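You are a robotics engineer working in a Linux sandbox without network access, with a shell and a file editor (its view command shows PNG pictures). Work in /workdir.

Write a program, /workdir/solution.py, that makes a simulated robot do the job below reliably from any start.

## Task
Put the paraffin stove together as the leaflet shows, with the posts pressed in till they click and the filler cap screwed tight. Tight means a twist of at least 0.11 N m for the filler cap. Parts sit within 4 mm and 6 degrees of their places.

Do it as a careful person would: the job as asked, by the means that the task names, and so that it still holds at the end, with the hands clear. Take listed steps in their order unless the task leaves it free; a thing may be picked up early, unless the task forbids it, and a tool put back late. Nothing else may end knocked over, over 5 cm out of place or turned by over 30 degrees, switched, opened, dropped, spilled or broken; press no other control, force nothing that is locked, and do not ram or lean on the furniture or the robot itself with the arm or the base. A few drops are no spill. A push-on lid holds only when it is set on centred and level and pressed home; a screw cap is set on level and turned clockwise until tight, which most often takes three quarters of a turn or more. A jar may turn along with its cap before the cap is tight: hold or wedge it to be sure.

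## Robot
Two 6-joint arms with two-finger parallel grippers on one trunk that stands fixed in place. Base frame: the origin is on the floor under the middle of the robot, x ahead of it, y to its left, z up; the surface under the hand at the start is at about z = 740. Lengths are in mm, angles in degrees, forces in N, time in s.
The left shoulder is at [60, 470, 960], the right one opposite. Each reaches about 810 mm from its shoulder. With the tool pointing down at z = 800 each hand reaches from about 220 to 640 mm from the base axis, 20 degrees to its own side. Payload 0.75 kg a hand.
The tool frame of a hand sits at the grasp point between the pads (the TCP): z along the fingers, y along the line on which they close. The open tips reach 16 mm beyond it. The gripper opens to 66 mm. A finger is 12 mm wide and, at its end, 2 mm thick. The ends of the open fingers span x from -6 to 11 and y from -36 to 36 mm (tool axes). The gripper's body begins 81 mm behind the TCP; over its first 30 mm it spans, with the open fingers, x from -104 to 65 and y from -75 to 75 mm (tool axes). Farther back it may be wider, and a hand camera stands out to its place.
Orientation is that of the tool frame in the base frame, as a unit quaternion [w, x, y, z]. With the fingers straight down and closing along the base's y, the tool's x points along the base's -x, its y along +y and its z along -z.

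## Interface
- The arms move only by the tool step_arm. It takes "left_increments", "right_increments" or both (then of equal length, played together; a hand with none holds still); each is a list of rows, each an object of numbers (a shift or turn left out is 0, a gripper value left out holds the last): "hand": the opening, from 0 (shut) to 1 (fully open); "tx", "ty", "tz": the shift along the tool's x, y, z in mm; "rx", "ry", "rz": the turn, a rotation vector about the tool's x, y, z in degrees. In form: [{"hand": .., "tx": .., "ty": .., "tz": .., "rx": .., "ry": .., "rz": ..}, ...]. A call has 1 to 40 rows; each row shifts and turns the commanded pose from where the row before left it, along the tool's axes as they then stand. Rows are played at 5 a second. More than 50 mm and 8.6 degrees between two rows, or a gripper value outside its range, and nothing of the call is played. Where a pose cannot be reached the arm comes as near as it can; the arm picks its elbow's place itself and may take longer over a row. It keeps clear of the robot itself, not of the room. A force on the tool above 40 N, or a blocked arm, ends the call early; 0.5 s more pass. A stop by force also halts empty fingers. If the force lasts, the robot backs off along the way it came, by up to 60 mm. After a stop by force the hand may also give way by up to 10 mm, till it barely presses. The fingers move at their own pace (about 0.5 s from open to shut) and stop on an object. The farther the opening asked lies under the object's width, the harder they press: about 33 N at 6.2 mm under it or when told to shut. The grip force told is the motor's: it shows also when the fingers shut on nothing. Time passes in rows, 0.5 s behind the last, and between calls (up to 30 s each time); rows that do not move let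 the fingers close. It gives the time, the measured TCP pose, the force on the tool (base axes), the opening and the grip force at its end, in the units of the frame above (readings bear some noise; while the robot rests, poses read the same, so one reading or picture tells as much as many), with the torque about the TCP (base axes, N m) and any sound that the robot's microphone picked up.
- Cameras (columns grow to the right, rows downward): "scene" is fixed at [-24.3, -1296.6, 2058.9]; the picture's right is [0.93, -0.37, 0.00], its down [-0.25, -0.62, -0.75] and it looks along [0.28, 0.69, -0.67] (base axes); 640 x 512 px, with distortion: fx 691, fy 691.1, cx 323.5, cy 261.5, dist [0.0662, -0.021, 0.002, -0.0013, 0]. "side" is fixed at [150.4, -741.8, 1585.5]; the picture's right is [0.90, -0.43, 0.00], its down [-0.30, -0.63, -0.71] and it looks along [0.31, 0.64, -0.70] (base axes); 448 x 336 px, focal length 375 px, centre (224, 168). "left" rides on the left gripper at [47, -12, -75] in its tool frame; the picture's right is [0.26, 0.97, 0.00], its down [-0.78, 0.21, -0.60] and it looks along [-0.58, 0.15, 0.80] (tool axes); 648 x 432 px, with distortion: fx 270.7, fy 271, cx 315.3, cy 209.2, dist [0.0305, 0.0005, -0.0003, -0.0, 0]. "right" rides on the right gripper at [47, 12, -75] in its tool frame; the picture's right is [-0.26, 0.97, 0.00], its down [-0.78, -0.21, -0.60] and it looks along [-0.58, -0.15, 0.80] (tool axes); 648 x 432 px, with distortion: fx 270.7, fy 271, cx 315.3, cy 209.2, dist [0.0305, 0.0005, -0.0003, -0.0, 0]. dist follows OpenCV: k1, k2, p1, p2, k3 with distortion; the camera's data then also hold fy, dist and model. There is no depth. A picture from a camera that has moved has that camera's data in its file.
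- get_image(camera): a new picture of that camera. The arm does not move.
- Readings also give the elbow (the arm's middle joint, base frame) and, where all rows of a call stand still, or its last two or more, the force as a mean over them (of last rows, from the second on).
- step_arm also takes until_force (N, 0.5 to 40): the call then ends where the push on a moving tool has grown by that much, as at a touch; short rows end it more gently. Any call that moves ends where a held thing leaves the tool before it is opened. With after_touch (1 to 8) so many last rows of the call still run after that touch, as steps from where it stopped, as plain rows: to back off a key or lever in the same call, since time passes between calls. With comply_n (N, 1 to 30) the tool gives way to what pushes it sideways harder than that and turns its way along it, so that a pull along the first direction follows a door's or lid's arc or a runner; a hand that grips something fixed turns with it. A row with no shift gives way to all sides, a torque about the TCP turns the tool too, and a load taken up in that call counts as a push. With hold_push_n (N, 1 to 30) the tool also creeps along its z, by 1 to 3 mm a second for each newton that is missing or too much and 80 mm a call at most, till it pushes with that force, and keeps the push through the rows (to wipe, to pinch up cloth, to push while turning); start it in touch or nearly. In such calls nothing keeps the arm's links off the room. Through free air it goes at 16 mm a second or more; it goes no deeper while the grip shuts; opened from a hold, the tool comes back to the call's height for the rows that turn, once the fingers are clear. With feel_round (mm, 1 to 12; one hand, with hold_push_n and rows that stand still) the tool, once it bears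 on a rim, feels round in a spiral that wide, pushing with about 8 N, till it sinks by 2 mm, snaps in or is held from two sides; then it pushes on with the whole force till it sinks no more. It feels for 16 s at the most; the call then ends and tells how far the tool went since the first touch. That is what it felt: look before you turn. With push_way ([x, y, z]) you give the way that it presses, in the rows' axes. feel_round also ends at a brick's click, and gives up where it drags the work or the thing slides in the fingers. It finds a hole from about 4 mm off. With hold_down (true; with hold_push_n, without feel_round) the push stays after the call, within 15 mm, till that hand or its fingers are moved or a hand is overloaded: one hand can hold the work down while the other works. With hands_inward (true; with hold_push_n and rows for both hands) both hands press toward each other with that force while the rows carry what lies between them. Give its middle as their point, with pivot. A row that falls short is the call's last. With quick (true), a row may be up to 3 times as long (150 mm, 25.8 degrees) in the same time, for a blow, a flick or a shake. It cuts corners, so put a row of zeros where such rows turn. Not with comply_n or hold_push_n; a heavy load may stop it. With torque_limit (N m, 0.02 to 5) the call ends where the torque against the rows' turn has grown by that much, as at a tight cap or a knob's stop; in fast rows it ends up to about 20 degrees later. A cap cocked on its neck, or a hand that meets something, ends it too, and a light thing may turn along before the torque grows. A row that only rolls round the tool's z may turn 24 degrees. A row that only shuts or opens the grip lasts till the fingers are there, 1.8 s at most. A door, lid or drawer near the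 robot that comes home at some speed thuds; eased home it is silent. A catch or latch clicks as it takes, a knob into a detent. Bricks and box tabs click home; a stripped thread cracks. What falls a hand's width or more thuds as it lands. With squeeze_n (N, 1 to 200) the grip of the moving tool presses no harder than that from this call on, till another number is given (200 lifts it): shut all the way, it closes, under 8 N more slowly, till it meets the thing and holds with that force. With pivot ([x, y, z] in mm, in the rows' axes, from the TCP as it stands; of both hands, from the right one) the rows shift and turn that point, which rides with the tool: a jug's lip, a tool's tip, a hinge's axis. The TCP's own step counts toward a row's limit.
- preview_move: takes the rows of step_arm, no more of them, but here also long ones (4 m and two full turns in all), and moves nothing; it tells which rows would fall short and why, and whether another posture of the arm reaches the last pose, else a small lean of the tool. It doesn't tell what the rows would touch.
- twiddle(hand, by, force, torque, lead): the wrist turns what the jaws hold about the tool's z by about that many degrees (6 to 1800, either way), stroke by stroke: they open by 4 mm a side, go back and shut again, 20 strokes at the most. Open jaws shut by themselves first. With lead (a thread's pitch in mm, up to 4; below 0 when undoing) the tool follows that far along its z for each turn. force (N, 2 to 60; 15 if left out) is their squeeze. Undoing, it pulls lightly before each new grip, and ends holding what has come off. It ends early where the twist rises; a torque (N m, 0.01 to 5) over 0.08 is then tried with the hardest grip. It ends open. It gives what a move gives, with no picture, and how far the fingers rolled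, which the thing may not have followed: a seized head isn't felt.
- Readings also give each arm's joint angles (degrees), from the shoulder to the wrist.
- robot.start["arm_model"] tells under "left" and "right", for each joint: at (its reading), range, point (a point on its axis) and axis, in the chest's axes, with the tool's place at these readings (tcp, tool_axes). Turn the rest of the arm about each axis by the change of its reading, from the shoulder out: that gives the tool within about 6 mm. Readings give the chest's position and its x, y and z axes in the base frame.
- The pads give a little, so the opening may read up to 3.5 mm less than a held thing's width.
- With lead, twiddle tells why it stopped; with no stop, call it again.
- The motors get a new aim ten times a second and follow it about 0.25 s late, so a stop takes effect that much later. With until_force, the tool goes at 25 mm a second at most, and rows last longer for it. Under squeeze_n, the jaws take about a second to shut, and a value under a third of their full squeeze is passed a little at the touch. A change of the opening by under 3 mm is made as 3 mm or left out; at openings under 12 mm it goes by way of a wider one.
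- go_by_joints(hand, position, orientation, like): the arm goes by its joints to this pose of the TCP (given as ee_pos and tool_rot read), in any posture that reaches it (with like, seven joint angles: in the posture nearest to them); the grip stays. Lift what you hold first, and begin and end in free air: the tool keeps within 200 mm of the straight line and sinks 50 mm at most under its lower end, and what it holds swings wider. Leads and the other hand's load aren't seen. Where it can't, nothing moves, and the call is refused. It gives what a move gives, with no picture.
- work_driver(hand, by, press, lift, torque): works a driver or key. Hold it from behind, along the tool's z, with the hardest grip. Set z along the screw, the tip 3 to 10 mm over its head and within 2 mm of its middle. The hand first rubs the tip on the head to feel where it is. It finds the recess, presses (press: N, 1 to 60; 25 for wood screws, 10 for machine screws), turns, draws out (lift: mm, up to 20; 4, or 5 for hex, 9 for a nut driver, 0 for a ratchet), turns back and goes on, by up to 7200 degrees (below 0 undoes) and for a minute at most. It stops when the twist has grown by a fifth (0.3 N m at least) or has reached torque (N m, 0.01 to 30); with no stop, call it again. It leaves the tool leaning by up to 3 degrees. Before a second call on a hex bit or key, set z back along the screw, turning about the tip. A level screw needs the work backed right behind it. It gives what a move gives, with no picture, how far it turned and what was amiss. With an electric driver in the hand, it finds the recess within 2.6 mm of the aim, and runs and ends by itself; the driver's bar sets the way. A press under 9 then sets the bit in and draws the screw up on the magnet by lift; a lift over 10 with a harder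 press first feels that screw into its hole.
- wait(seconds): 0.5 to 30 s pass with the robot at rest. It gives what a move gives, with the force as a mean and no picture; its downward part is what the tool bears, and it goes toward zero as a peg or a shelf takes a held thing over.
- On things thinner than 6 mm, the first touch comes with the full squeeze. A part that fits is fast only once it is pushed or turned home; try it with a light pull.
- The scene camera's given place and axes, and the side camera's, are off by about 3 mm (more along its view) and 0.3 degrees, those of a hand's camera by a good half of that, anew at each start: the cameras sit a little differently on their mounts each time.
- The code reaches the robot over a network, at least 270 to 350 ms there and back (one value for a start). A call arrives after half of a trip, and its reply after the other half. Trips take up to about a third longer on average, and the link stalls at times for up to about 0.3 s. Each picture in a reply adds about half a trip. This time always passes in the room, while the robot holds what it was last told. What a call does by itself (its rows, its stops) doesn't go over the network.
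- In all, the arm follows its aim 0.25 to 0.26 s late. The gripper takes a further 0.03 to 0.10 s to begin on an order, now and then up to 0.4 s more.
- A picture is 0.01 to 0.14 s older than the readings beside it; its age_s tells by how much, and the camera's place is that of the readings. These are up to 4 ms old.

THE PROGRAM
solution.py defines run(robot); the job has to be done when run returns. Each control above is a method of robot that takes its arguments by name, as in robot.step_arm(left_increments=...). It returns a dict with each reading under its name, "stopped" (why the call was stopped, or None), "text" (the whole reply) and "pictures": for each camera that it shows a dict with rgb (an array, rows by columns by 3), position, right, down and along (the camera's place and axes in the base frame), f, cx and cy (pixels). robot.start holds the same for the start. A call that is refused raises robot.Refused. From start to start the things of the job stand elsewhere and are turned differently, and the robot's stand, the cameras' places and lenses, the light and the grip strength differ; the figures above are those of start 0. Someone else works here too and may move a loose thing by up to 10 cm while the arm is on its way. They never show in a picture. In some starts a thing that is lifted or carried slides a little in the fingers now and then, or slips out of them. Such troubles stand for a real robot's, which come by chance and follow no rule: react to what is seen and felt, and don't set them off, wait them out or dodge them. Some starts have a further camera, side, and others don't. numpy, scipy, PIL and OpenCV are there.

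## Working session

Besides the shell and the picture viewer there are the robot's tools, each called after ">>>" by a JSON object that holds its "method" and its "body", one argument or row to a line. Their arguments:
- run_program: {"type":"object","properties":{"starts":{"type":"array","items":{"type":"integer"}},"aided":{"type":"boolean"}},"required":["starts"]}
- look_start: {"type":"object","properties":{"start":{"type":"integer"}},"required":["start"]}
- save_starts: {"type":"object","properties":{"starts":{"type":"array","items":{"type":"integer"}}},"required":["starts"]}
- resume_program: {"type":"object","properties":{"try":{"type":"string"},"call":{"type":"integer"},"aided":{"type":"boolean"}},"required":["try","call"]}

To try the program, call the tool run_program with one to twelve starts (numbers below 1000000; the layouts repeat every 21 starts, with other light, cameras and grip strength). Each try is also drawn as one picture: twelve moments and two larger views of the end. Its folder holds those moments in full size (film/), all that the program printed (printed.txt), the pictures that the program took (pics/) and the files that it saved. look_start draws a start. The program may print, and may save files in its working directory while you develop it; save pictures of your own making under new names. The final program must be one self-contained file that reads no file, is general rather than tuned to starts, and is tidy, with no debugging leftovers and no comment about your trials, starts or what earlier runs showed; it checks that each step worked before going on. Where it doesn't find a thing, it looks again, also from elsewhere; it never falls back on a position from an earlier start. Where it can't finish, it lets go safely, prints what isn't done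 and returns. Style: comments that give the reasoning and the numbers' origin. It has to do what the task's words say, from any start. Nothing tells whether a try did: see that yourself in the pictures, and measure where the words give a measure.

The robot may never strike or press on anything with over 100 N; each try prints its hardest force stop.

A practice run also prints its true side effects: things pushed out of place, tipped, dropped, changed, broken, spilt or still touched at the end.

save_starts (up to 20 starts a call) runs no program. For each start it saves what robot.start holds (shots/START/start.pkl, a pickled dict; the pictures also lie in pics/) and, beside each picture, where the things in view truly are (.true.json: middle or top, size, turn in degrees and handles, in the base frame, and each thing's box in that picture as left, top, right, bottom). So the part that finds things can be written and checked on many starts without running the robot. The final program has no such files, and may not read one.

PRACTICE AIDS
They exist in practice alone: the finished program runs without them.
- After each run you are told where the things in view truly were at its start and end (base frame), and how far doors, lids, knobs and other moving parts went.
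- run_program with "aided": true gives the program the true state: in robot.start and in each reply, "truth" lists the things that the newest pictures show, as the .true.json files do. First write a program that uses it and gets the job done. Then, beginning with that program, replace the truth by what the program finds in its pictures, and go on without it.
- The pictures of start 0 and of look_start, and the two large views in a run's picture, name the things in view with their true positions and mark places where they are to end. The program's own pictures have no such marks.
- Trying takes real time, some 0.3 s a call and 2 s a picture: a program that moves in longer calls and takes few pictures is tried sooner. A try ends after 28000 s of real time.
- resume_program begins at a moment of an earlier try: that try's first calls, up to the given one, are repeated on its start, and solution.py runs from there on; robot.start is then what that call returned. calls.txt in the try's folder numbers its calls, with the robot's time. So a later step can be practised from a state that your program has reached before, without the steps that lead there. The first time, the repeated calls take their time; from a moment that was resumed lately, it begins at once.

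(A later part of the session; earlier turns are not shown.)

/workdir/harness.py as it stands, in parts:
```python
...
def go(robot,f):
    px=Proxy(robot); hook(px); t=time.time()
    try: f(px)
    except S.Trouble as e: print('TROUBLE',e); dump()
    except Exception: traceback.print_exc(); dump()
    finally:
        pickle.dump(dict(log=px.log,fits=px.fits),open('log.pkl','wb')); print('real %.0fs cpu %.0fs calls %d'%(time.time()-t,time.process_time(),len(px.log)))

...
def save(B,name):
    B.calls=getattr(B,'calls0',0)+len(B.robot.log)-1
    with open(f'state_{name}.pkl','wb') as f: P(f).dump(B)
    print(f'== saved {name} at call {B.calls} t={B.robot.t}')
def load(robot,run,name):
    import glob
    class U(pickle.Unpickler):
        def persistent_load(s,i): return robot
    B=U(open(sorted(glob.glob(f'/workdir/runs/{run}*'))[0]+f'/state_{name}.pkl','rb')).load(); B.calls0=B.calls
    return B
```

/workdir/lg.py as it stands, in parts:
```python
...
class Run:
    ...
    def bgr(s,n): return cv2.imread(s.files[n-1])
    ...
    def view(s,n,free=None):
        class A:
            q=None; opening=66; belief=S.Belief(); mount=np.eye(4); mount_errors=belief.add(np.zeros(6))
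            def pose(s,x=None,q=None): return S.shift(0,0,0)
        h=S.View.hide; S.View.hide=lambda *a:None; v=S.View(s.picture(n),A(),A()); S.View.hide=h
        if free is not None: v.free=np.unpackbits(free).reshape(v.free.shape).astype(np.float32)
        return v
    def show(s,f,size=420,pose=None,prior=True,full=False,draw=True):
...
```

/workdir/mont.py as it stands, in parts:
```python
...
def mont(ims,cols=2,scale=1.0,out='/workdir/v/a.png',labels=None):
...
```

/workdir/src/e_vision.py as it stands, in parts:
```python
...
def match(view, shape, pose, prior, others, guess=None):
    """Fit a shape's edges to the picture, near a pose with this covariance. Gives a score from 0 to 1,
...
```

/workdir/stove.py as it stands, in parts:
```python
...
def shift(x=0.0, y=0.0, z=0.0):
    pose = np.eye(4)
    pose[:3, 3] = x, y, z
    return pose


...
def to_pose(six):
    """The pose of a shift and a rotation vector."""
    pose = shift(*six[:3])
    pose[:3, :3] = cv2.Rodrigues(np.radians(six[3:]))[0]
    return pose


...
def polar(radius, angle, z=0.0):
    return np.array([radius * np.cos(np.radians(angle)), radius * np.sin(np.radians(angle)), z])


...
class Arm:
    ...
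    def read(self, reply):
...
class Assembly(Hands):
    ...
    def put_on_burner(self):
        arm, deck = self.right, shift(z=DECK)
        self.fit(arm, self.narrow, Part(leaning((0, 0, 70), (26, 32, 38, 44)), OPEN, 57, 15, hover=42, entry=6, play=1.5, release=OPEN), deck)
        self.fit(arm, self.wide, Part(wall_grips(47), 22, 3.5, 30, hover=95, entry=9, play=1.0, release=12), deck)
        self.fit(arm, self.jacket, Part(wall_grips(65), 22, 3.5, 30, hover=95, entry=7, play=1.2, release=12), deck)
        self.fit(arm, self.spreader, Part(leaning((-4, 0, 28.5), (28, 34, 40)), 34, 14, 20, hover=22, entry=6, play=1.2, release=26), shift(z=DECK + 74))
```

```bash
cd /workdir && cat src/f_bench.py src/g_hands.py
```

```text
# ---------------------------------------------------------------- the bench: looking and getting about

TABLE_HEIGHT = 740.0
STANDING = np.array([10, 10, 0.3, 0.1, 0.1, 10])


class Bench:
    """Both arms and all things, with the means to find things and to keep clear of them."""

    def __init__(self, robot):
        self.robot, self.belief = robot, Belief()
        self.left, self.right = (Arm(robot, self.belief, name) for name in ('left', 'right'))
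        self.left.pair = self.right.pair = self.left, self.right
        self.table = Thing(self.belief, 'table')
        self.table.put(None, shift(z=TABLE_HEIGHT), (0, 0, 2, 0.1, 0.1, 0))
        self.things = []
        self.tank = self.new('tank', TANK, 360)

    def new(self, name, shape, period=0):
        self.things.append(Thing(self.belief, name, shape, period))
        return self.things[-1]

    def known(self, but=()):
        return [thing for thing in self.things if thing.parent and thing not in but]

    def other(self, arm):
        return self.right if arm is self.left else self.left

    def photo(self, arm):
        picture = self.robot.get_image(camera=arm.name)['pictures'][arm.name]
        arm.read_camera(camera_pose(picture))
        return View(picture, arm, self.other(arm))

    def compare(self, view, thing, guess=None):
        """Match a thing near where it is believed to be: the score, and what Belief.learn takes."""
        index = view.arm.depends() | set(view.arm.mount_errors) | thing.depends()
        pose, slopes, prior = self.belief.linearise(lambda x: inv(view.pose(x)) @ thing.pose(x), index)
        prior = prior + np.diag([0.1, 0.1, 0.1, 0.03, 0.03, 0.03]) ** 2
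        others = [(other.shape, inv(view.pose()) @ other.pose()) for other in self.known([thing])]
        score, change, information = match(view, thing.shape, pose, prior, others,
                                           None if guess is None else to_six(inv(pose) @ guess))
        return score, (slopes, prior, change, information)

    def track(self, view, thing, need=0.3, guess=None):
        score, lesson = self.compare(view, thing, guess)
        if score >= need:
            self.belief.learn(*lesson)
        return score >= need

    def is_vacant(self, thing, pose):
        """Whether a find at this pose leaves room for all that is known."""
        inner = thing.shape.radius * (0.4 if thing.shape.boxes else 0.9)
        ring = apply(pose, [polar(radius, angle) for radius in (0, inner / 2, inner) for angle in range(0, 360, 45)])
        return all(other.shape.gap(apply(inv(other.pose()), ring)).min() > 0 for other in self.known([thing]))

    def spot(self, view, thing, around, reach, spread=1.0):
        """Search the table round a place. Gives the score and the pose (camera frame) of the best find."""
        floor = inv(view.pose()) @ self.table.pose() @ shift(around[0], around[1])
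        core = thing.shape.core()
        others = [(other.shape, inv(view.pose()) @ other.pose()) for other in self.known([thing])]
        prior = np.diag([8, 8, 1.5 * spread, 0.4 * spread, 0.4 * spread, 8]) ** 2
        best = 0.0, None
        finds = [pose for merit, pose in search(view, core, floor, reach) if merit > 0.15 and self.is_vacant(thing, view.pose() @ pose)]
        for pose in finds[:4]:
            score, change, _ = match(view, core, pose, prior, others)
            # A corner alone fits anywhere, so what is mostly out of sight counts for less.
            score *= min(1, 0.3 + Edges(view, core, pose).share)
            if score > best[0]:
                best = score, pose @ to_pose(change)
        return best

    def stand(self, view, thing, pose, spread=1.0):
        """Believe that a thing stands on the table about where it was spotted."""
        if thing.period:
            pose = best_turn(view, thing.shape, pose, thing.period)
        on_table = inv(self.table.pose()) @ view.pose() @ pose
        thing.put(self.table, shift(*on_table[:2, 3]) @ turn('z', bearing(on_table[:, 0])), STANDING * (spread, spread, 1, 1, 1, 1))
        return self.track(view, thing, guess=pose)

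    # -- calibration

    def viewpoint(self, arm, target, heading, lean, distance, roll=0.0, row=14.0):
        """A tool pose whose camera has the target so far ahead, so many degrees in from the tool's z:
        between and before the fingers."""
        pose = pointing((0, 0, 0), heading, lean, roll)
        ray = np.array([-np.sin(np.radians(row)), 0.07 * arm.side, np.cos(np.radians(row))])
        return shift(*(target - apply(pose, arm.mount[:3, 3] + distance * ray / norm(ray)))) @ pose

    def sight_tank(self, view):
        """While an arm's errors are still large, the tank is searched for round where it should show."""
        score, pose = self.spot(view, self.tank, self.tank.pose()[:2, 3], 120, spread=8)
        if score < 0.3:
            return None
        believed = inv(pose) @ inv(view.pose()) @ self.tank.pose()
        pose = pose @ turn('z', bearing(believed[:, 0]))
        return pose if self.track(view, self.tank, guess=pose) else None

    def refit(self, sightings):
        """The first fits were linearised far from the truth, so they are done again from here."""
        self.tank.put(self.table, self.tank.relative(), STANDING)
        self.belief.fade(self.table.index, (0, 0, 2, 0.1, 0.1, 0))
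        for arm in (self.left, self.right):
            offsets = self.belief.x[arm.errors[:6]]
            self.belief.fade(arm.errors, ARM_SIGMAS)
            self.belief.fade(arm.mount_errors, MOUNT_SIGMAS)
            self.belief.x[arm.errors[:6]] = offsets
        for view, pose in sightings:
            self.belief.fade(view.arm.slack, SLACK_SIGMAS)
            self.track(view, self.tank, guess=pose)
        for arm in (self.left, self.right):
            self.belief.fade(arm.slack, SLACK_SIGMAS)

    def home(self, arm):
        place = (330, 340 * arm.side, 1040)
        return pointing(place, arm.heading(place), 15)

    def calibrate(self):
        """Learn each arm's errors from views of the tank in many postures, high ones first."""
        for arm in sorted((self.left, self.right), key=lambda arm: abs(arm.reading[1, 3])):
            arm.jump(self.home(arm))
        sightings = []
        for arm in (self.left, self.right):
            for place in ((480, 0), (480, 200 * arm.side), (330, 100 * arm.side), (620, 100 * arm.side)):
                if self.tank.parent:
                    break
                arm.move(self.viewpoint(arm, np.r_[place, TABLE_HEIGHT + 90], arm.heading(place), 20, 320, row=20))
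                view = self.photo(arm)
                score, pose = self.spot(view, self.tank, place, 350, spread=8)
                if score > 0.3 and self.stand(view, self.tank, pose, spread=6):
                    sightings.append((view, inv(view.pose()) @ self.tank.pose()))
                else:
                    self.tank.parent = None
            if not self.tank.parent:
                raise Trouble('the tank was not found')
            for swing, lean, roll, distance in ((5, 25, 0, 310), (20, 12, 40, 280), (-20, 12, -40, 280), (-22, 42, 30, 240),
                                                (22, 42, -30, 240), (0, 48, 0, 210), (0, 25, 0, 210)):
                target = apply(self.tank.pose(), (0, 0, DECK))
                poses = (self.viewpoint(arm, target, arm.heading(target) + swing, lean + more, distance, roll, 18) for more in range(0, 25, 4))
                pose = next(filter(arm.can_reach, poses), None)
                if pose is not None:
                    arm.move(pose)
                    view = self.photo(arm)
                    pose = self.sight_tank(view)
                    sightings += [] if pose is None else [(view, pose)]
            arm.move(self.home(arm))
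            if sum(view.arm is arm for view, _ in sightings) < 3:
                raise Trouble(f'the {arm.name} camera did not see the tank often enough')
        self.refit(sightings)
# ---------------------------------------------------------------- finding, planning, taking and setting down

log = print
BACK = 55.0
HELD = np.array([1.5, 0.7, 1.5, 1.5, 2.0, 1.5])


class Hands(Bench):
    """Handles things."""

    # -- keeping clear

    def clearance(self, arm, pose, opening=None, ignore=(), load=True):
        """How far the hand at this pose, with what it holds, keeps from all else (up to 40 mm)."""
        fingers = apply(pose, finger_points(arm.opening if opening is None else opening))
        rest = apply(pose, arm.body)
        if arm.held and load:
            rest = np.vstack([rest, apply(pose @ arm.held.relative(), arm.held.shape.points())])
        points = np.vstack([fingers, rest])
        least = min(40.0, points[:, 2].min() - self.table.pose()[2, 3])
        for thing in self.known([arm.held]):
            local = apply(inv(thing.pose()), rest if thing in ignore else points)
            near = (norm(local[:, :2], axis=1) < thing.shape.radius + least) & (local[:, 2] < thing.shape.top + least)
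            if near.any():
                least = min(least, thing.shape.gap(local[near]).min())
        if self.other(arm) in ignore:
            return least
        # The other hand's points lie farther apart, hence the allowance.
        return min(least, self.other(arm).outside().query(points, distance_upper_bound=70)[0].min() - 20)

    def raised(self, arm, pose, height):
        """The pose lifted to this height, and drawn in as far as the arm's reach asks."""
        pose = shift(z=height - pose[2, 3]) @ pose
        back = shift(*polar(-10, arm.heading(pose[:3, 3])))
        for _ in range(15):
            if arm.solve(pose)[2] < 22:
                pose = back @ pose
        return pose

    def travel(self, arm, goal, width=None, then=(), **options):
        """Go to a pose, straight or else over everything that is in the way."""
        if not arm.anchored:
            arm.jump(arm.pose())
        start, opening = arm.pose(), max(arm.opening, width or 0)
        ends = [(pose[:3, 3], self.clearance(arm, pose, opening)) for pose in (start, goal)]

        def is_clear(pose):
            need = min([20] + [room - 3 + 0.25 * norm(pose[:3, 3] - place) for place, room in ends])
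            return self.clearance(arm, pose, opening) >= need

        low, high = sorted((start[2, 3], goal[2, 3]))
        ways = [[]] + [[self.raised(arm, pose, height) for pose in (start, goal)] for height in np.arange(high, 1200, 30)]
        for way in ways:
            if all(is_clear(arm.pose(q=q)) for q in arm.route(way + [goal], 25)):
                return arm.move(*way, goal, *then, width=width, **options)
        raise Trouble(f'the {arm.name} hand has no free way')

    def ease(self, arm, poses, opening, ignore=()):
        """How well the arm can work at the first pose, coming by the others: the room round the hand,
        less a little for a stretched elbow, a straight wrist and rolled joints."""
        if not all(arm.can_reach(pose) for pose in poses):
            return -np.inf
        q = arm.solve(poses[0])
        strain = 0.15 * max(0, 45 - q[2]) + 0.2 * max(0, 28 - q[4]) + 0.04 * abs(q[3]) + 0.02 * abs(q[5])
        return min(12, *(self.clearance(arm, pose, opening, ignore, load=False) for pose in poses)) - strain

    def best_turn(self, arm, base, period, grip, opening, back, ignore=()):
        """Of the like ways to hold a thing that has this period, the ease and tool pose of the best."""
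        poses = [base @ turn('z', angle) @ grip for angle in np.arange(0, 360, period or 10)]
        return max(((self.ease(arm, [pose, shift(z=40) @ pose, pose @ shift(z=-back)], opening, ignore), pose) for pose in poses),
                   key=lambda entry: entry[0])

    def best_beside(self, arm, options, opening, keep_from, ignore=()):
        """Of several (cost, pose), the best pose that leaves the other hand room at its own poses."""
        worker = np.vstack([self.other(arm).body, finger_points(40)])
        taken = cKDTree(np.vstack([apply(pose, worker) for pose in keep_from]))
        hand = np.vstack([arm.body, finger_points(opening)])

        def merit(option):
            cost, pose = option
            return min(self.ease(arm, [pose], opening, ignore), taken.query(apply(pose, hand))[0].min() - 50) - cost

        return max(options, key=merit)[1]

    def watch(self, arm, target, distance, work):
        """Put a hand where its camera has a good view of a place at which the other hand works."""
        options = [(0.03 * more, self.viewpoint(arm, target, arm.heading(target) + swing, lean, distance + more, row=20))
                   for more in (0, 30, 60, 100) for lean in (50, 42, 34, 26) for swing in (0, -12, 12, -24, 24)]
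        self.travel(arm, self.best_beside(arm, options, OPEN, [shift(z=z) @ work for z in (0, 60, 120)]), width=OPEN)

    # -- finding

    def find_in(self, views, thing, around, reach):
        """Search pictures for a thing, and take the best find."""
        thing.parent = None
        score, pose, view = max((self.spot(view, thing, around, reach) + (view,) for view in views), key=lambda entry: entry[0])
        if score < 0.3 or not self.stand(view, thing, pose):
            thing.parent = None
            return False
        for other in views:
            if other is not view:
                self.track(other, thing)
        return True

    def overview(self, arm, place, swing=0):
        target = np.r_[place[:2], TABLE_HEIGHT]
        poses = (self.viewpoint(arm, target, arm.heading(target) + swing, lean, 370, row=24) for lean in range(0, 50, 5))
        pose = next(filter(arm.can_reach, poses), None)
        if pose is None:
            return []
        self.travel(arm, pose, width=OPEN)
        return [self.photo(arm)]

    def survey(self, arm, things):
        """Find the things on one arm's side of the table, the large ones first."""
        views = [view for x, y in ((340, 90), (370, 320), (600, 400), (600, 220))
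                 for view in self.overview(arm, (x, y * arm.side))]
        for thing in sorted(things, key=lambda thing: -thing.shape.radius):
            self.find_in(views, thing, (480, 250 * arm.side), 420)

    # -- taking and setting down

    def plan(self, arm, thing, grips, seat, opening):
        """The grip that suits both ends best, as the tool's poses for taking and for setting down."""
        options = []
        for grip in grips:
            (first, take), (second, put) = (self.best_turn(arm, base, thing.period, grip, opening, back, [thing, self.other(arm)])
                                            for base, back in ((thing.pose(), BACK), (self.tank.pose() @ seat, 0)))
            options.append((min(first, second) + 0.2 * (first + second), take, put))
        merit, take, put = max(options, key=lambda option: option[0])
        log('plan', thing.name, round(merit, 1), 180 - tilt(take).round(), arm.solve(take).round(), arm.solve(put).round())
        if merit < -8:
            raise Trouble(f'there is no way to handle the {thing.name}')
        return take, put

    def hold(self, arm, thing, grip):
        """Believe that the fingers have a thing, centred between them by the grip."""
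        local = inv(arm.pose()) @ thing.pose()
        slip = to_six(local @ grip)
        thing.put(arm, np.eye(4), HELD, inv(to_pose(slip * (0, 1, 0, 1, 0, 1))) @ local)
        arm.held = thing

    def aim(self, arm, seat, height, near):
        """The tool pose that brings what it holds so high over a seat, turned most like a given pose."""
        thing, seat = arm.held, self.tank.pose() @ seat
        yaw = bearing((inv(seat) @ near @ thing.relative())[:, 0])
        yaw -= wrap(yaw, thing.period) if thing.period else 0
        return seat @ turn('z', yaw) @ shift(z=height) @ inv(thing.relative())

    def confirm(self, arm, thing):
        """Whether a loose thing is still about where it was seen."""
        self.belief.loosen(thing.index, (1.5, 1.5, 0, 0, 0, 1))
        return self.track(self.photo(arm), thing)

    def grasp(self, arm, thing, grip, opening, width, squeeze):
        """Close in on a thing from just behind, and lift it if the fingers find its width."""
        pose = thing.pose() @ grip
        arm.move(pose, speed=24)
        if norm(arm.pose()[:3, 3] - pose[:3, 3]) > 2.5:
            arm.move(pose)
        miss = to_six(inv(pose) @ arm.pose())
        arm.grip(0, squeeze_n=squeeze)
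        log('grasp', miss[:3], 'opening', arm.opening)
        if not max(width - 4, 0.3) < arm.opening < width + 3:
            arm.relax(opening)
            arm.move(pose @ shift(z=-BACK))
            return False
        self.hold(arm, thing, grip)
        arm.move(shift(z=50) @ arm.pose(), speed=14)
        return True

    def offset(self, thing, seat):
        return (inv(self.tank.pose() @ seat) @ thing.pose())[:3, 3]

    def measure(self, arm, eyes):
        """Look at the tank and at the held thing."""
        self.belief.loosen(self.tank.index, (0.5, 0.5, 0, 0, 0, 0.2))
        seen = 0
        for eye in eyes:
            view = self.photo(eye)
            self.track(view, self.tank)
            seen += self.track(view, arm.held)
        log('held', arm.held.name, self.belief.x[arm.held.index], [round(float(x['score']), 2) for x in self.robot.fits[-2 * len(eyes):]], to_six(self.tank.pose())[[0, 1, 5]])
        return seen

    def lower(self, arm, seat, entry, play, stop=-3.0, push=5.0):
        """Lower the held thing in steps, centred while it is above the entry, till it is down to the
        stop (mm over the seat) or bears with the push (N). Gives how high it is then."""
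        thing, waits, trace = arm.held, 0, []
        arm.move(self.aim(arm, seat, entry + 13, arm.pose()), speed=10)
        arm.sink(4)
        free_force = arm.force[2]
        for _ in range(40):
            x, y, z = self.offset(thing, seat)
            trace.append(f'{x:.1f},{y:.1f},{z - entry:.1f}' + (f'/{arm.force[2] - free_force:.0f}' if arm.force[2] - free_force > 2 else ''))
            if z > entry + 2:
                free_force += 0.5 * np.clip(arm.force[2] - free_force, -2, 1)
            if z < stop + 1.5 or arm.force[2] - free_force > push or not arm.anchored:
                break
            down = 3 if z > entry - 4 else np.clip(z - max(stop, 0), 3, 20)
            if np.hypot(x, y) > play and entry < z < entry + 5 and waits < 4:
                down, waits = 0.7, waits + 1
            arm.sink(down, thing.pose()[:3, 3], (self.tank.pose() @ seat)[:2, :2] @ (x, y) * (-0.7 if z > entry - 1 else 0))
        log('  lower', ' '.join(trace), 'z', round(z, 1), 'tilt', tilt(thing.pose()).round(1), arm.force)
        return z

    def let_go(self, arm, opening):
        thing = arm.held
        arm.relax(opening)
        thing.put(self.tank, inv(self.tank.pose()) @ thing.pose(), (1.5, 1.5, 1.5, 1, 1, 1))
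        arm.held = None
```

```bash
cd /workdir && cat src/h_steps.py harness.py solution.py lg.py build.py
```

```text
# ---------------------------------------------------------------- the job

class Part(NamedTuple):
    """How to handle a part. Heights are those of its foot over its seat on the tank."""
    grips: list      # tool poses in the part's frame
    opening: float   # of the fingers on the way in
    width: float     # between the shut fingers
    squeeze: float
    hover: float     # high enough to come in from the side
    entry: float     # where it begins to be guided
    play: float      # how far off it may be there
    release: float   # opening to let go
    stop: float = -3.0


def leaning(place, leans):
    return [pointing(place, 0, lean) for lean in leans]


def wall_grips(radius):
    """One finger inside a tube and one outside, 15 mm deep, leaning along the wall."""
    return [grip for side in (-1, 1) for grip in leaning((0, side * radius, 82), (20, 26, 32, 38))]


class Assembly(Hands):

    def __init__(self, robot):
        super().__init__(robot)
        self.cap, self.plate = self.new('filler cap', CAP), self.new('drip plate', PLATE, 120)
        self.wicks = self.new('wick rack', rack_shape(WICK_RACK, wick_pieces, WICK_HOLES))
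        self.posts = self.new('post rack', rack_shape(POST_RACK, post_pieces, POST_HOLES))
        self.narrow, self.wide = self.new('narrow sleeve', NARROW), self.new('wide sleeve', WIDE)
        self.jacket, self.spreader = self.new('heat jacket', JACKET), self.new('flame spreader', SPREADER)
        self.support = self.new('pot support', SUPPORT, 90)

    def look_round(self):
        self.calibrate()
        self.survey(self.right, [self.narrow, self.wide, self.jacket, self.spreader, self.support])
        self.travel(self.right, self.home(self.right))
        self.survey(self.left, [self.cap, self.wicks, self.posts, self.plate])

    def take(self, arm, thing, part, seat, distance=None):
        take, put = self.plan(arm, thing, part.grips, seat, part.opening)
        if distance:
            self.watch(self.other(arm), apply(self.tank.pose() @ seat, (0, 0, part.entry + 20)), distance, put)
        grip = inv(thing.pose()) @ take
        self.travel(arm, take @ shift(z=-BACK), width=part.opening)
        if thing.parent is self.table:
            seen = self.confirm(arm, thing)
        else:
            view = self.photo(arm)
            self.belief.loosen(thing.parent.index, (1.5, 1.5, 0, 0, 0, 1))
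            seen = self.track(view, thing.parent) + self.track(view, thing)
        log('confirm', [round(float(x['score']), 2) for x in self.robot.fits[-2:]])
        if not seen or not self.grasp(arm, thing, grip, part.opening, part.width, part.squeeze):
            raise Trouble('not grasped')
        return put

    def set_down(self, arm, part, seat, put, eyes):
        self.travel(arm, self.aim(arm, seat, part.hover, put))
        self.measure(arm, eyes)
        if part.hover > part.entry + 40:
            arm.move(self.aim(arm, seat, part.hover, put))
            arm.move(self.aim(arm, seat, 36, put), speed=12)
            self.measure(arm, eyes)
        return self.lower(arm, seat, part.entry, part.play, part.stop)

    def leave(self, arm, part):
        self.let_go(arm, part.release)
        arm.move(shift(z=45) @ arm.pose(), speed=16)

    def check(self, thing, seat, eyes):
        self.belief.loosen(self.tank.index, (0.5, 0.5, 0, 0, 0, 0.2))
        for eye in eyes:
            view = self.photo(eye)
            self.track(view, self.tank), self.track(view, thing)
        log('check', thing.name, to_six(inv(seat) @ thing.relative()), [round(float(x['score']), 2) for x in self.robot.fits[-2 * len(eyes):]])

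    def hold_tank(self, work):
        arm = self.right
        spots = (apply(self.tank.pose(), polar(100, angle, 55)) for angle in (-40, -55, -70, -85))
        options = [(0, pointing(spot, arm.heading(spot) + swing, lean) @ shift(z=-16.5))
                   for spot in spots for swing in (-30, -15, 0, 15, 30) for lean in (20, 30, 40)]
        pose = self.best_beside(arm, options, 0, [shift(z=z) @ work @ turn('z', roll) for z in (0, 50) for roll in (-20, 20)], [self.tank])
        self.travel(arm, shift(z=25) @ pose, width=0)
        start = arm.pose()[2, 3]
        arm.sink(12)
        free_force = arm.force[2]
        for _ in range(12):
            if arm.force[2] - free_force < 10:
                arm.sink(4)
        log('hold tank', arm.q.round(), start - arm.pose()[2, 3], arm.force)

    def screw_on_cap(self):
        arm, cap, seat = self.left, self.cap, shift(*NECK[:2], 57.3)
        part = Part([pointing((0, 0, 20), 0)], 50, 32.8, 12, hover=28, entry=12.5, play=0.8, release=42)
        self.take(arm, cap, part, seat)
        put = self.tank.pose() @ seat @ part.grips[0]
        self.hold_tank(put)
        self.set_down(arm, part, seat, put @ turn('z', -20), [arm])
        for stroke in range(30):
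            start = arm.torque[2]
            reply = arm.send([arm.command + (0, 0, 0, 0, 0, 40)], torque_limit=0.2)
            log(stroke, start, arm.torque[2], arm.opening, self.offset(cap, seat) if stroke == 0 else (inv(self.tank.pose() @ seat) @ arm.pose())[:3, 3], self.right.force)
            if reply['stopped'] or arm.torque[2] > 0.2:
                break
            if arm.held:
                self.let_go(arm, part.release)
            arm.send([arm.command], [part.release])
            arm.move(self.tank.pose() @ seat @ pointing((0, 0, max(22, 27 - stroke / 3)), 0, 0, -20))
            arm.grip(0)
        return part, seat

    def fit(self, arm, thing, part, seat, distance=230):
        put, eye = self.take(arm, thing, part, seat, distance), self.other(arm)
        self.set_down(arm, part, seat, put, [eye, arm])
        self.leave(arm, part)
        self.check(thing, seat, [eye, arm])

    def draw_rod(self, rack, half, pieces, holes, name):
        holes.sort(key=lambda hole: norm(apply(rack.pose(), hole) - self.left.base[:3, 3]))
        rod = self.new(name, Shape(pieces()))
        rod.put(rack, shift(*holes.pop(0)), (0.3, 0.3, 0.3, 0.7, 0.7, 0))
        rack.shape = rack_shape(half, pieces, holes)
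        return rod

    def put_in_wicks(self):
        arm, holes = self.left, list(WICK_HOLES)
        part = Part(leaning((0, 0, 98), (32, 38, 44, 50)), 24, 8, 20, hover=112, entry=95, play=0.9, release=18, stop=34)
        for tube in TUBES:
            seat = shift(*tube[:2], 6)
            wick = self.draw_rod(self.wicks, WICK_RACK, wick_pieces, holes, 'wick')
            put = self.take(arm, wick, part, seat @ shift(z=part.stop))
            if tube is TUBES[0]:
                self.watch(self.right, apply(self.tank.pose(), (0, 0, 110)), 220, put)
            self.set_down(arm, part, seat, put, [self.right, arm])
            self.leave(arm, part)
            wick.put(self.tank, seat, (0.3, 0.3, 2, 0.3, 0.3, 0))
            self.check(wick, seat, [self.right])

    def put_on_burner(self):
        arm, deck = self.right, shift(z=DECK)
        self.fit(arm, self.narrow, Part(leaning((0, 0, 70), (26, 32, 38, 44)), OPEN, 57, 15, hover=42, entry=6, play=1.5, release=OPEN), deck)
        self.fit(arm, self.wide, Part(wall_grips(47), 22, 3.5, 30, hover=95, entry=9, play=1.0, release=12), deck)
        self.fit(arm, self.jacket, Part(wall_grips(65), 22, 3.5, 30, hover=95, entry=7, play=1.2, release=12), deck)
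        self.fit(arm, self.spreader, Part(leaning((-4, 0, 28.5), (28, 34, 40)), 34, 14, 20, hover=22, entry=6, play=1.2, release=26), shift(z=DECK + 74))
# dev only: logs calls and fits
import pickle,time,os,traceback,numpy as np
import stove as S
np.set_printoptions(precision=2,suppress=True,linewidth=200)
class Proxy:
    def __init__(s,robot):
        s._r=robot; s.start=robot.start; s.Refused=robot.Refused; s.log=[('start',{},s.strip(robot.start))]; s.npic=0; s.fits=[]; s.t=0; s.truth=robot.start.get('truth')
    def strip(s,r):
        r=dict(r)
        if r.get('pictures'): r['pictures']={k:{a:b for a,b in v.items() if a!='rgb'} for k,v in r['pictures'].items()}
        return r
    def __getattr__(s,n):
        f=getattr(s._r,n)
        def call(**kw):
            r=f(**kw); s.log.append((n,kw,s.strip(r))); s.t=r.get('t',s.t)
            if n=='get_image': s.npic+=1; s.truth=r.get('truth',s.truth)
            extra=[l for l in r['text'].split('\n') if l and not any(l.startswith(k) for k in ('t:','left_','right_','chest','left joints','right joints'))] if n!='get_image' else []
            if r.get('stopped') or extra: print(f'  [{len(s.log)-1}] !!',n,r['stopped'],extra)
            return r
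        return call
def hook(px):
    m0=S.match; ph0=S.Bench.photo
    def photo(self,arm):
        LAST[:]=[self]; v=ph0(self,arm); v.n=px.npic; v.call=len(px.log)-1; return v
    S.Bench.photo=photo
    c0=S.Bench.compare
    def compare(self,view,thing,guess=None):
        sc,l=c0(self,view,thing,guess); C=S.inv(view.pose())
        px.fits.append(dict(n=view.n,call=view.call,arm=view.arm.name,name=thing.name,shape=thing.shape,pose=C@thing.pose(),prior=l[1],change=l[2],info=l[3],score=sc,others=[(o.shape,C@o.pose()) for o in self.known([thing])],free=np.packbits(view.free>0),cam=view.pose(),guess=guess))
        return sc,l
    S.Bench.compare=compare
LAST=[]
def dump():
    if LAST: save(LAST[-1],'end')
def go(robot,f):
    px=Proxy(robot); hook(px); t=time.time()
    try: f(px)
    except S.Trouble as e: print('TROUBLE',e); dump()
    except Exception: traceback.print_exc(); dump()
    finally:
        pickle.dump(dict(log=px.log,fits=px.fits),open('log.pkl','wb')); print('real %.0fs cpu %.0fs calls %d'%(time.time()-t,time.process_time(),len(px.log)))

class P(pickle.Pickler):
    def persistent_id(s,o): return 'robot' if isinstance(o,Proxy) else None
def save(B,name):
    B.calls=getattr(B,'calls0',0)+len(B.robot.log)-1
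    with open(f'state_{name}.pkl','wb') as f: P(f).dump(B)
    print(f'== saved {name} at call {B.calls} t={B.robot.t}')
def load(robot,run,name):
    import glob
    class U(pickle.Unpickler):
        def persistent_load(s,i): return robot
    B=U(open(sorted(glob.glob(f'/workdir/runs/{run}*'))[0]+f'/state_{name}.pkl','rb')).load(); B.calls0=B.calls
    return B
import sys; sys.path.insert(0,'/workdir')
from harness import *
from stove import *
def f(robot):
    B=load(robot,'019_start0','tight'); L,R=B.left,B.right; L.pair=R.pair=L,R; L.read(robot.start)
    seat=shift(*NECK[:2], 57.3)
    L.jump(L.pose())
    for sq in (8,12,16,20,25,33,200,200):
        L.move(B.tank.pose()@seat@pointing((0,0,21),0,0,-20)); L.grip(0,squeeze_n=sq); o=[]
        for k in range(4):
            L.send([L.command+(0,0,0,0,0,10)]); o.append(L.torque[2])
        r=robot.log[-1][2]; print(sq,r['left_grasp_force'],np.array(o),L.opening,r['right_ft_force'],r['right_ee_pos']); L.relax(42)
    L.move(shift(z=50)@L.pose()); B.cap.put(B.tank,seat,(.5,.5,2,1,1,0)); B.check(B.cap,seat,[L])
def run(robot): go(robot,f)
import pickle,glob,cv2,numpy as np,stove as S
from mont import mont
np.set_printoptions(precision=2,suppress=True,linewidth=200)
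def rundir(r): return sorted(glob.glob(f'/workdir/runs/{r}*'))[0]
class Run:
    def __init__(s,r):
        s.d=rundir(r); D=pickle.load(open(s.d+'/log.pkl','rb')); s.log=D['log']; s.fits=D['fits']; s.D=D
        s.pc=[e for e in s.log if e[0]=='get_image']; f=sorted(glob.glob(s.d+'/pics/*.png')); s.files=f[len(f)-len(s.pc):]
    def bgr(s,n): return cv2.imread(s.files[n-1])
    def picture(s,n):
        e=s.pc[n-1]; p=dict(e[2]['pictures'][e[1]['camera']]); p['rgb']=s.bgr(n)[...,::-1].copy(); return p
    def view(s,n,free=None):
        class A:
            q=None; opening=66; belief=S.Belief(); mount=np.eye(4); mount_errors=belief.add(np.zeros(6))
            def pose(s,x=None,q=None): return S.shift(0,0,0)
        h=S.View.hide; S.View.hide=lambda *a:None; v=S.View(s.picture(n),A(),A()); S.View.hide=h
        if free is not None: v.free=np.unpackbits(free).reshape(v.free.shape).astype(np.float32)
        return v
    def show(s,f,size=420,pose=None,prior=True,full=False,draw=True):
        v=s.view(f['n'],f['free']); T=f['pose']@S.to_pose(f['change']) if pose is None else pose
        E=S.Edges(v,f['shape'],T,f['others']); E0=S.Edges(v,f['shape'],f['pose'],f['others'])
        uv=np.vstack([E.pixels,E0.pixels]) 
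        if not len(uv) or full: uv=np.array([[0,0],[648,432.]])
        c=(uv.max(0)+uv.min(0))/2; hw=max((uv.max(0)-uv.min(0)).max()/2*(1 if full else 1.1)+(0 if full else 8),35)
        k=size/2/hw; M=np.array([[k,0,size/2-k*c[0]],[0,k,size/2-k*c[1]]]); im=cv2.warpAffine(s.bgr(f['n']),M,(size,size),flags=cv2.INTER_CUBIC)
        for e,col in ([(E0,(255,255,0))] if prior else [])+[(E,(255,0,255))]:
            for u in (e.pixels@M[:,:2].T+M[:,2]) if draw else (): cv2.circle(im,(int(u[0]*16),int(u[1]*16)),13,col,-1,cv2.LINE_AA,4)
        cv2.putText(im,f"{f['n']} {f['arm'][0]} {f['name']} {f['score']:.2f}",(4,14),0,.5,(0,255,255),1); return im
import glob
open('/workdir/stove.py','w').write('\n\n'.join(open(f).read().rstrip('\n')+'\n' for f in sorted(glob.glob('/workdir/src/*.py'))))
```

```bash
cd /workdir && ls runs | tail -30; ls runs/019_start0; cat t29.py t34.py mont.py; nproc
```

```text
003_start2
004_start0
005_start0
006_start0
006_start1
007_start1
008_start1
009_start0
009_start3
009_start7
010_start0
010_start3
010_start7
011_start0
012_start0
013_start0
013_start4
013_start9
014_start9
015_start9
016_start9
017_start9
018_start9
019_start0
020_start0
021_start0
calls.txt
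film
film.png
log.pkl
pics
printed.txt
solution.py
state_cap.pkl
state_end.pkl
state_survey.pkl
state_tight.pkl
state_wicks.pkl
from lg import *
import sys
R=Run(sys.argv[1]); names=sys.argv[2].split(',')
F=[f for f in R.fits if f['name'] in names]
if len(sys.argv)>3: F=eval('F['+sys.argv[3]+']')
mont([R.show(f,size=int(sys.argv[4]) if len(sys.argv)>4 else 330) for f in F],4)
from lg import *
import sys
from scipy.spatial.transform import Rotation as Ro
R=Run(sys.argv[1]); L=R.log; H=sys.argv[4] if len(sys.argv)>4 else 'left'
def rd(r,n=H):
    w,x,y,z=r[n+'_tool_rot']; T=S.shift(*r[n+'_ee_pos']); T[:3,:3]=Ro.from_quat([x,y,z,w]).as_matrix(); return T
base=S.shift(60,470 if H=='left' else -470,960.2)
cmd=rd(L[0][2]); pq=pc=np.zeros(6); pT=pC=np.eye(4)
for i,(n,kw,r) in enumerate(L):
    if n=='go_by_joints' and kw['hand']==H:
        w,x,y,z=kw['orientation']; cmd=S.shift(*kw['position']); cmd[:3,:3]=Ro.from_quat([x,y,z,w]).as_matrix()
    if n=='step_arm' and H+'_increments' in kw:
        for row in kw[H+'_increments']:
            cmd=cmd@S.to_pose(np.array([row.get(k,0) for k in('tx','ty','tz','rx','ry','rz')]))
        q=S.joints_for(S.inv(base)@rd(r)); c=S.joints_for(S.inv(base)@cmd)
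        if r['stopped']: cmd=rd(r)
        if int(sys.argv[2])<=i<int(sys.argv[3]): print(i,len(kw[H+'_increments']),'dc',(c-pc)[[0,1,2,4]],'dq',(q-pq)[[0,1,2,4]],'C',(cmd-pC)[:3,3].round(1),'T',(rd(r)-pT)[:3,3].round(1),r[H+'_ft_force'])
        pq,pc,pT,pC=q,c,rd(r),cmd
import sys,cv2,numpy as np
def mont(ims,cols=2,scale=1.0,out='/workdir/v/a.png',labels=None):
    ims=[cv2.imread(i) if isinstance(i,str) else i for i in ims]
    ims=[cv2.resize(i,None,fx=scale,fy=scale,interpolation=cv2.INTER_CUBIC if scale>1 else cv2.INTER_AREA) for i in ims]
    h=max(i.shape[0] for i in ims);w=max(i.shape[1] for i in ims)
    rows=(len(ims)+cols-1)//cols
    M=np.zeros((rows*h,cols*w,3),np.uint8)
    for k,i in enumerate(ims):
        y,x=k//cols*h,k%cols*w
        M[y:y+i.shape[0],x:x+i.shape[1]]=i if i.ndim==3 else i[...,None]
        if labels: cv2.putText(M,str(labels[k]),(x+4,y+16),0,0.5,(0,255,255),1)
    cv2.imwrite(out,M)
if __name__=='__main__':
    f=sys.argv[3:]
    mont(f,int(sys.argv[1]),float(sys.argv[2]),labels=[x.split('/')[-1] for x in f])
2
```

View /workdir/start0/pics/000_scene.png

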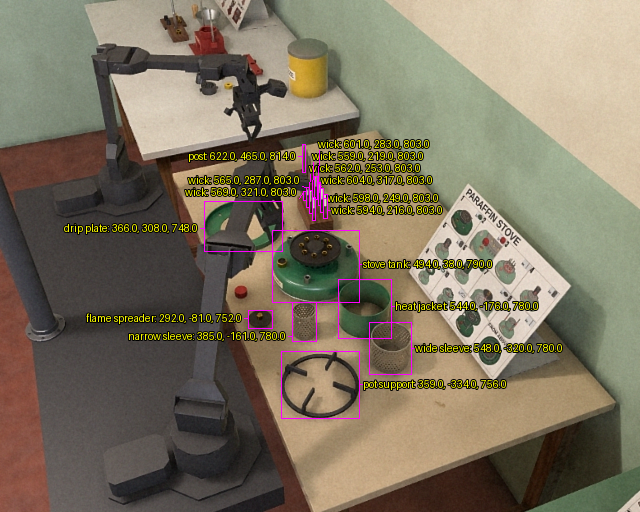

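```bash
cd /workdir && python3 build.py && cat > solution.py <<'E'
import sys; sys.path.insert(0,'/workdir')
from harness import *
from stove import *
def f(robot):
    B=load(robot,'019_start0','wicks'); L,R=B.left,B.right; L.pair=R.pair=L,R; L.read(robot.start); R.read(robot.start); L.anchored=R.anchored=False
    B.put_on_burner(); save(B,'burner')
def run(robot): go(robot,f)
E
tail -5 runs/019_start0/calls.txt; grep saved runs/019_start0/printed.txt
```

```text
321 653.5 s step_arm
322 654.8 s step_arm
323 656.2 s step_arm
324 658.7 s step_arm
325 659.1 s get_image
tank [500.  37.  -5.]; filler cap [282.  31.  -0.]; drip plate [374. 307.   1.]; wick rack [589. 267. 174.]; post rack [628. 432.  -5.]; narrow sleeve [ 392. -161.   -0.]; wide sleeve [ 554. -319.    0.]; heat jacket [ 550. -175.    0.]; flame spreader [299. -81.   0.]; pot support [ 365. -333.   88.]; == saved survey at call 47 t=120.2
== saved tight at call 138 t=324.5
== saved cap at call 142 t=330.2
== saved wicks at call 325 t=658.7
== saved end at call 325 t=658.7
```

>>> {"method": "resume_program", "body": {
  "try": "019_start0",
  "call": 325,
  "aided": true
}}

```text
start 0: the program ran to its end; ended at 674 s after 5 calls; force stops 0; side effects: none; picture: runs/022_start0/film.png
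truly, at the start (base frame, mm): stove tank middle [494.0, 38.0, 790.0], turned -94.0 degrees; wick middle [569.0, 321.0, 803.0], turned -96.0 degrees; wick middle [565.0, 287.0, 803.0], turned -96.0 degrees; wick middle [562.0, 253.0, 803.0], turned -96.0 degrees; wick middle [559.0, 219.0, 803.0], turned -96.0 degrees; wick middle [604.0, 317.0, 803.0], turned -96.0 degrees; wick middle [601.0, 283.0, 803.0], turned -96.0 degrees; wick middle [598.0, 249.0, 803.0], turned -96.0 degrees; wick middle [594.0, 216.0, 803.0], turned -96.0 degrees; narrow sleeve middle [385.0, -161.0, 780.0], turned -94.0 degrees; wide sleeve middle [548.0, -320.0, 780.0], turned -76.0 degrees; heat jacket middle [544.0, -176.0, 780.0], turned -90.0 degrees; flame spreader middle [292.0, -81.0, 752.0], turned -85.0 degrees; drip plate middle [366.0, 308.0, 748.0], turned -89.0 degrees; pot support middle [359.0, -334.0, 756.0], turned -92.0 degrees; post middle [622.0, 465.0, 814.0], turned -95.0 degrees
truly, at the end (base frame, mm): stove tank middle [494.0, 39.0, 790.0], turned -94.0 degrees; wick middle [530.0, 51.0, 803.0], turned -81.0 degrees; wick middle [511.0, 73.0, 803.0], turned -49.0 degrees; wick middle [458.0, 27.0, 803.0], turned -79.0 degrees; wick middle [478.0, 5.0, 803.0], turned -79.0 degrees; wick middle [506.0, 3.0, 803.0], turned -59.0 degrees; wick middle [528.0, 22.0, 803.0], turned -94.0 degrees; narrow sleeve middle [385.0, -161.0, 780.0], turned -94.0 degrees; wide sleeve middle [548.0, -320.0, 780.0], turned -76.0 degrees; heat jacket middle [544.0, -176.0, 780.0], turned -90.0 degrees; flame spreader middle [292.0, -81.0, 752.0], turned -85.0 degrees; drip plate middle [366.0, 308.0, 748.0], turned -89.0 degrees; pot support middle [359.0, -334.0, 756.0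], turned -92.0 degrees; post middle [622.0, 465.0, 814.0], turned -95.0 degrees; post middle [620.0, 433.0, 814.0], turned -95.0 degrees; post middle [617.0, 401.0, 814.0], turned -95.0 degrees
plan narrow sleeve 12.3 38.0 [ 50.  66.  47. -16. 102. 153.] [49. 57. 46. -1. 41.  5.]
confirm [0.3]
TROUBLE not grasped
== saved end at call 330 t=673.3
real 11s cpu 2s calls 6
```

```bash
cd /workdir && cat > t35.py <<'E'
from lg import *
import sys
R=Run(sys.argv[1]); f=R.fits[int(sys.argv[2])]
mont([R.bgr(f['n']),R.show(f,size=648)],2)
print(f['change'],np.sqrt(np.diag(f['prior'])))
E
python3 t35.py 022 -1
```

```text
[ 0.67 -1.27  1.16  0.12 -0.    0.21] [ 1.93  1.99  0.98  0.25  0.26 10.05]
```

View /workdir/v/a.png

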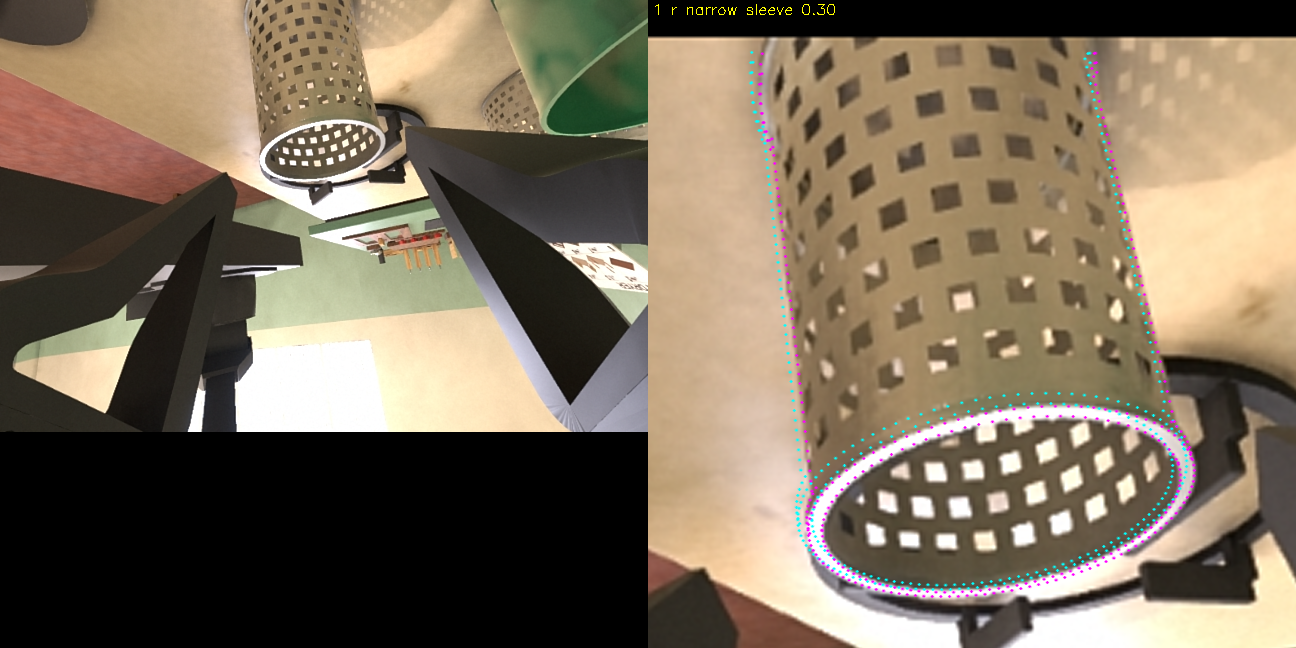

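```bash
cd /workdir && sed -i "s/    RIM: .*/    RIM: ((0.0, -0.1, -0.15), (0.28, 0.05, 0.08)),/" src/e_vision.py && python3 build.py && cat > t36.py <<'E'
from lg import *
import sys,collections
rng=np.random.default_rng(0); out=collections.defaultdict(list)
for run in sys.argv[1:]:
    R=Run(run); cnt=collections.Counter()
    for f in R.fits:
        if np.sqrt(f['prior'][0,0])>15 or f['score']<0.2: continue
        cnt[f['name']]+=1
        if cnt[f['name']]>6: continue
        v=R.view(f['n'],f['free']); T=f['pose']@S.to_pose(f['change']); pr=np.diag([2,2,1,.3,.3,2.])**2
        row=[S.match(v,f['shape'],T,pr,f['others'])[0]]
        for d in (12,25,60):
            row.append(max(S.match(v,f['shape'],T@S.shift(*S.polar(d,a)),pr,f['others'])[0] for a in rng.uniform(0,360,2)))
        out[f['name']].append(row)
for k,v in out.items():
    v=np.array(v); print(k,len(v),'true',np.sort(v[:,0]),'\n    false12',np.sort(v[:,1])[-4:],'25',np.sort(v[:,2])[-4:],'60',np.sort(v[:,3])[-4:])
E
time python3 t36.py 019 022 013_start4 013_start9
```

```text
tank 18 true [0.32 0.34 0.39 0.41 0.41 0.43 0.43 0.43 0.45 0.45 0.46 0.46 0.46 0.47 0.47 0.48 0.49 0.51] 
    false12 [0.45 0.48 0.49 0.5 ] 25 [0.06 0.07 0.07 0.07] 60 [0.05 0.05 0.05 0.06]
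pot support 3 true [0.28 0.62 0.71] 
    false12 [0.24 0.61 0.71] 25 [0.   0.1  0.12] 60 [0.03 0.04 0.08]
heat jacket 4 true [0.44 0.49 0.53 0.69] 
    false12 [0.23 0.44 0.5  0.53] 25 [0.04 0.07 0.07 0.12] 60 [0.05 0.07 0.08 0.09]
wide sleeve 4 true [0.53 0.54 0.55 0.61] 
    false12 [0.17 0.21 0.27 0.61] 25 [0.11 0.15 0.21 0.32] 60 [0.05 0.06 0.14 0.27]
flame spreader 2 true [0.47 0.55] 
    false12 [0.27 0.55] 25 [0.04 0.05] 60 [0.02 0.04]
narrow sleeve 2 true [0.56 0.59] 
    false12 [0.15 0.58] 25 [0.13 0.24] 60 [0.16 0.2 ]
drip plate 4 true [0.55 0.56 0.6  0.62] 
    false12 [0.22 0.38 0.6  0.62] 25 [0.04 0.06 0.08 0.09] 60 [0.04 0.05 0.05 0.06]
wick rack 12 true [0.25 0.36 0.49 0.52 0.52 0.53 0.54 0.54 0.58 0.59 0.61 0.63] 
    false12 [0.48 0.51 0.54 0.6 ] 25 [0.18 0.18 0.2  0.2 ] 60 [0.09 0.11 0.14 0.15]
post rack 12 true [0.36 0.43 0.49 0.49 0.5  0.53 0.56 0.62 0.62 0.65 0.65 0.67] 
    false12 [0.33 0.37 0.42 0.44] 25 [0.2  0.23 0.27 0.3 ] 60 [0.19 0.2  0.2  0.26]
filler cap 4 true [0.35 0.39 0.64 0.68] 
    false12 [0.04 0.05 0.06 0.09] 25 [0.01 0.01 0.02 0.02] 60 [0.   0.01 0.02 0.05]
wick 6 true [0.49 0.56 0.65 0.71 0.8  0.82] 
    false12 [0.27 0.32 0.33 0.36] 25 [0.16 0.18 0.23 0.29] 60 [0.06 0.1  0.28 0.41]
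support 4 true [0.57 0.6  0.67 0.7 ] 
    false12 [0.56 0.59 0.67 0.7 ] 25 [0.08 0.09 0.12 0.14] 60 [0.04 0.04 0.04 0.04]
jacket 8 true [0.39 0.46 0.47 0.47 0.49 0.5  0.52 0.57] 
    false12 [0.49 0.5  0.51 0.53] 25 [0.07 0.08 0.08 0.09] 60 [0.05 0.05 0.11 0.17]
wide 8 true [0.47 0.49 0.5  0.52 0.54 0.55 0.58 0.59] 
    false12 [0.47 0.49 0.52 0.58] 25 [0.23 0.24 0.26 0.3 ] 60 [0.13 0.13 0.28 0.34]
spreader 4 true [0.5  0.55 0.65 0.68] 
    false12 [0.08 0.16 0.51 0.68] 25 [0.05 0.05 0.06 0.09] 60 [0.01 0.02 0.03 0.04]
narrow 4 true [0.54 0.65 0.65 0.68] 
    false12 [0.18 0.19 0.24 0.64] 25 [0.05 0.15 0.31 0.35] 60 [0.04 0.06 0.1  0.1 ]
plate 8 true [0.56 0.56 0.59 0.59 0.61 0.64 0.64 0.65] 
    false12 [0.57 0.6  0.63 0.64] 25 [0.08 0.09 0.1  0.12] 60 [0.06 0.06 0.08 0.1 ]
cap 2 true [0.46 0.51] 
    false12 [0.08 0.09] 25 [0.02 0.02] 60 [0.02 0.03]
real	0m35.090s
user	1m0.518s
sys	0m0.533s
```

```bash
cd /workdir && sed -i "s/def track(self, view, thing, need=0.3/def track(self, view, thing, need=0.22/" src/f_bench.py && python3 build.py
```

```text
(no output)
```

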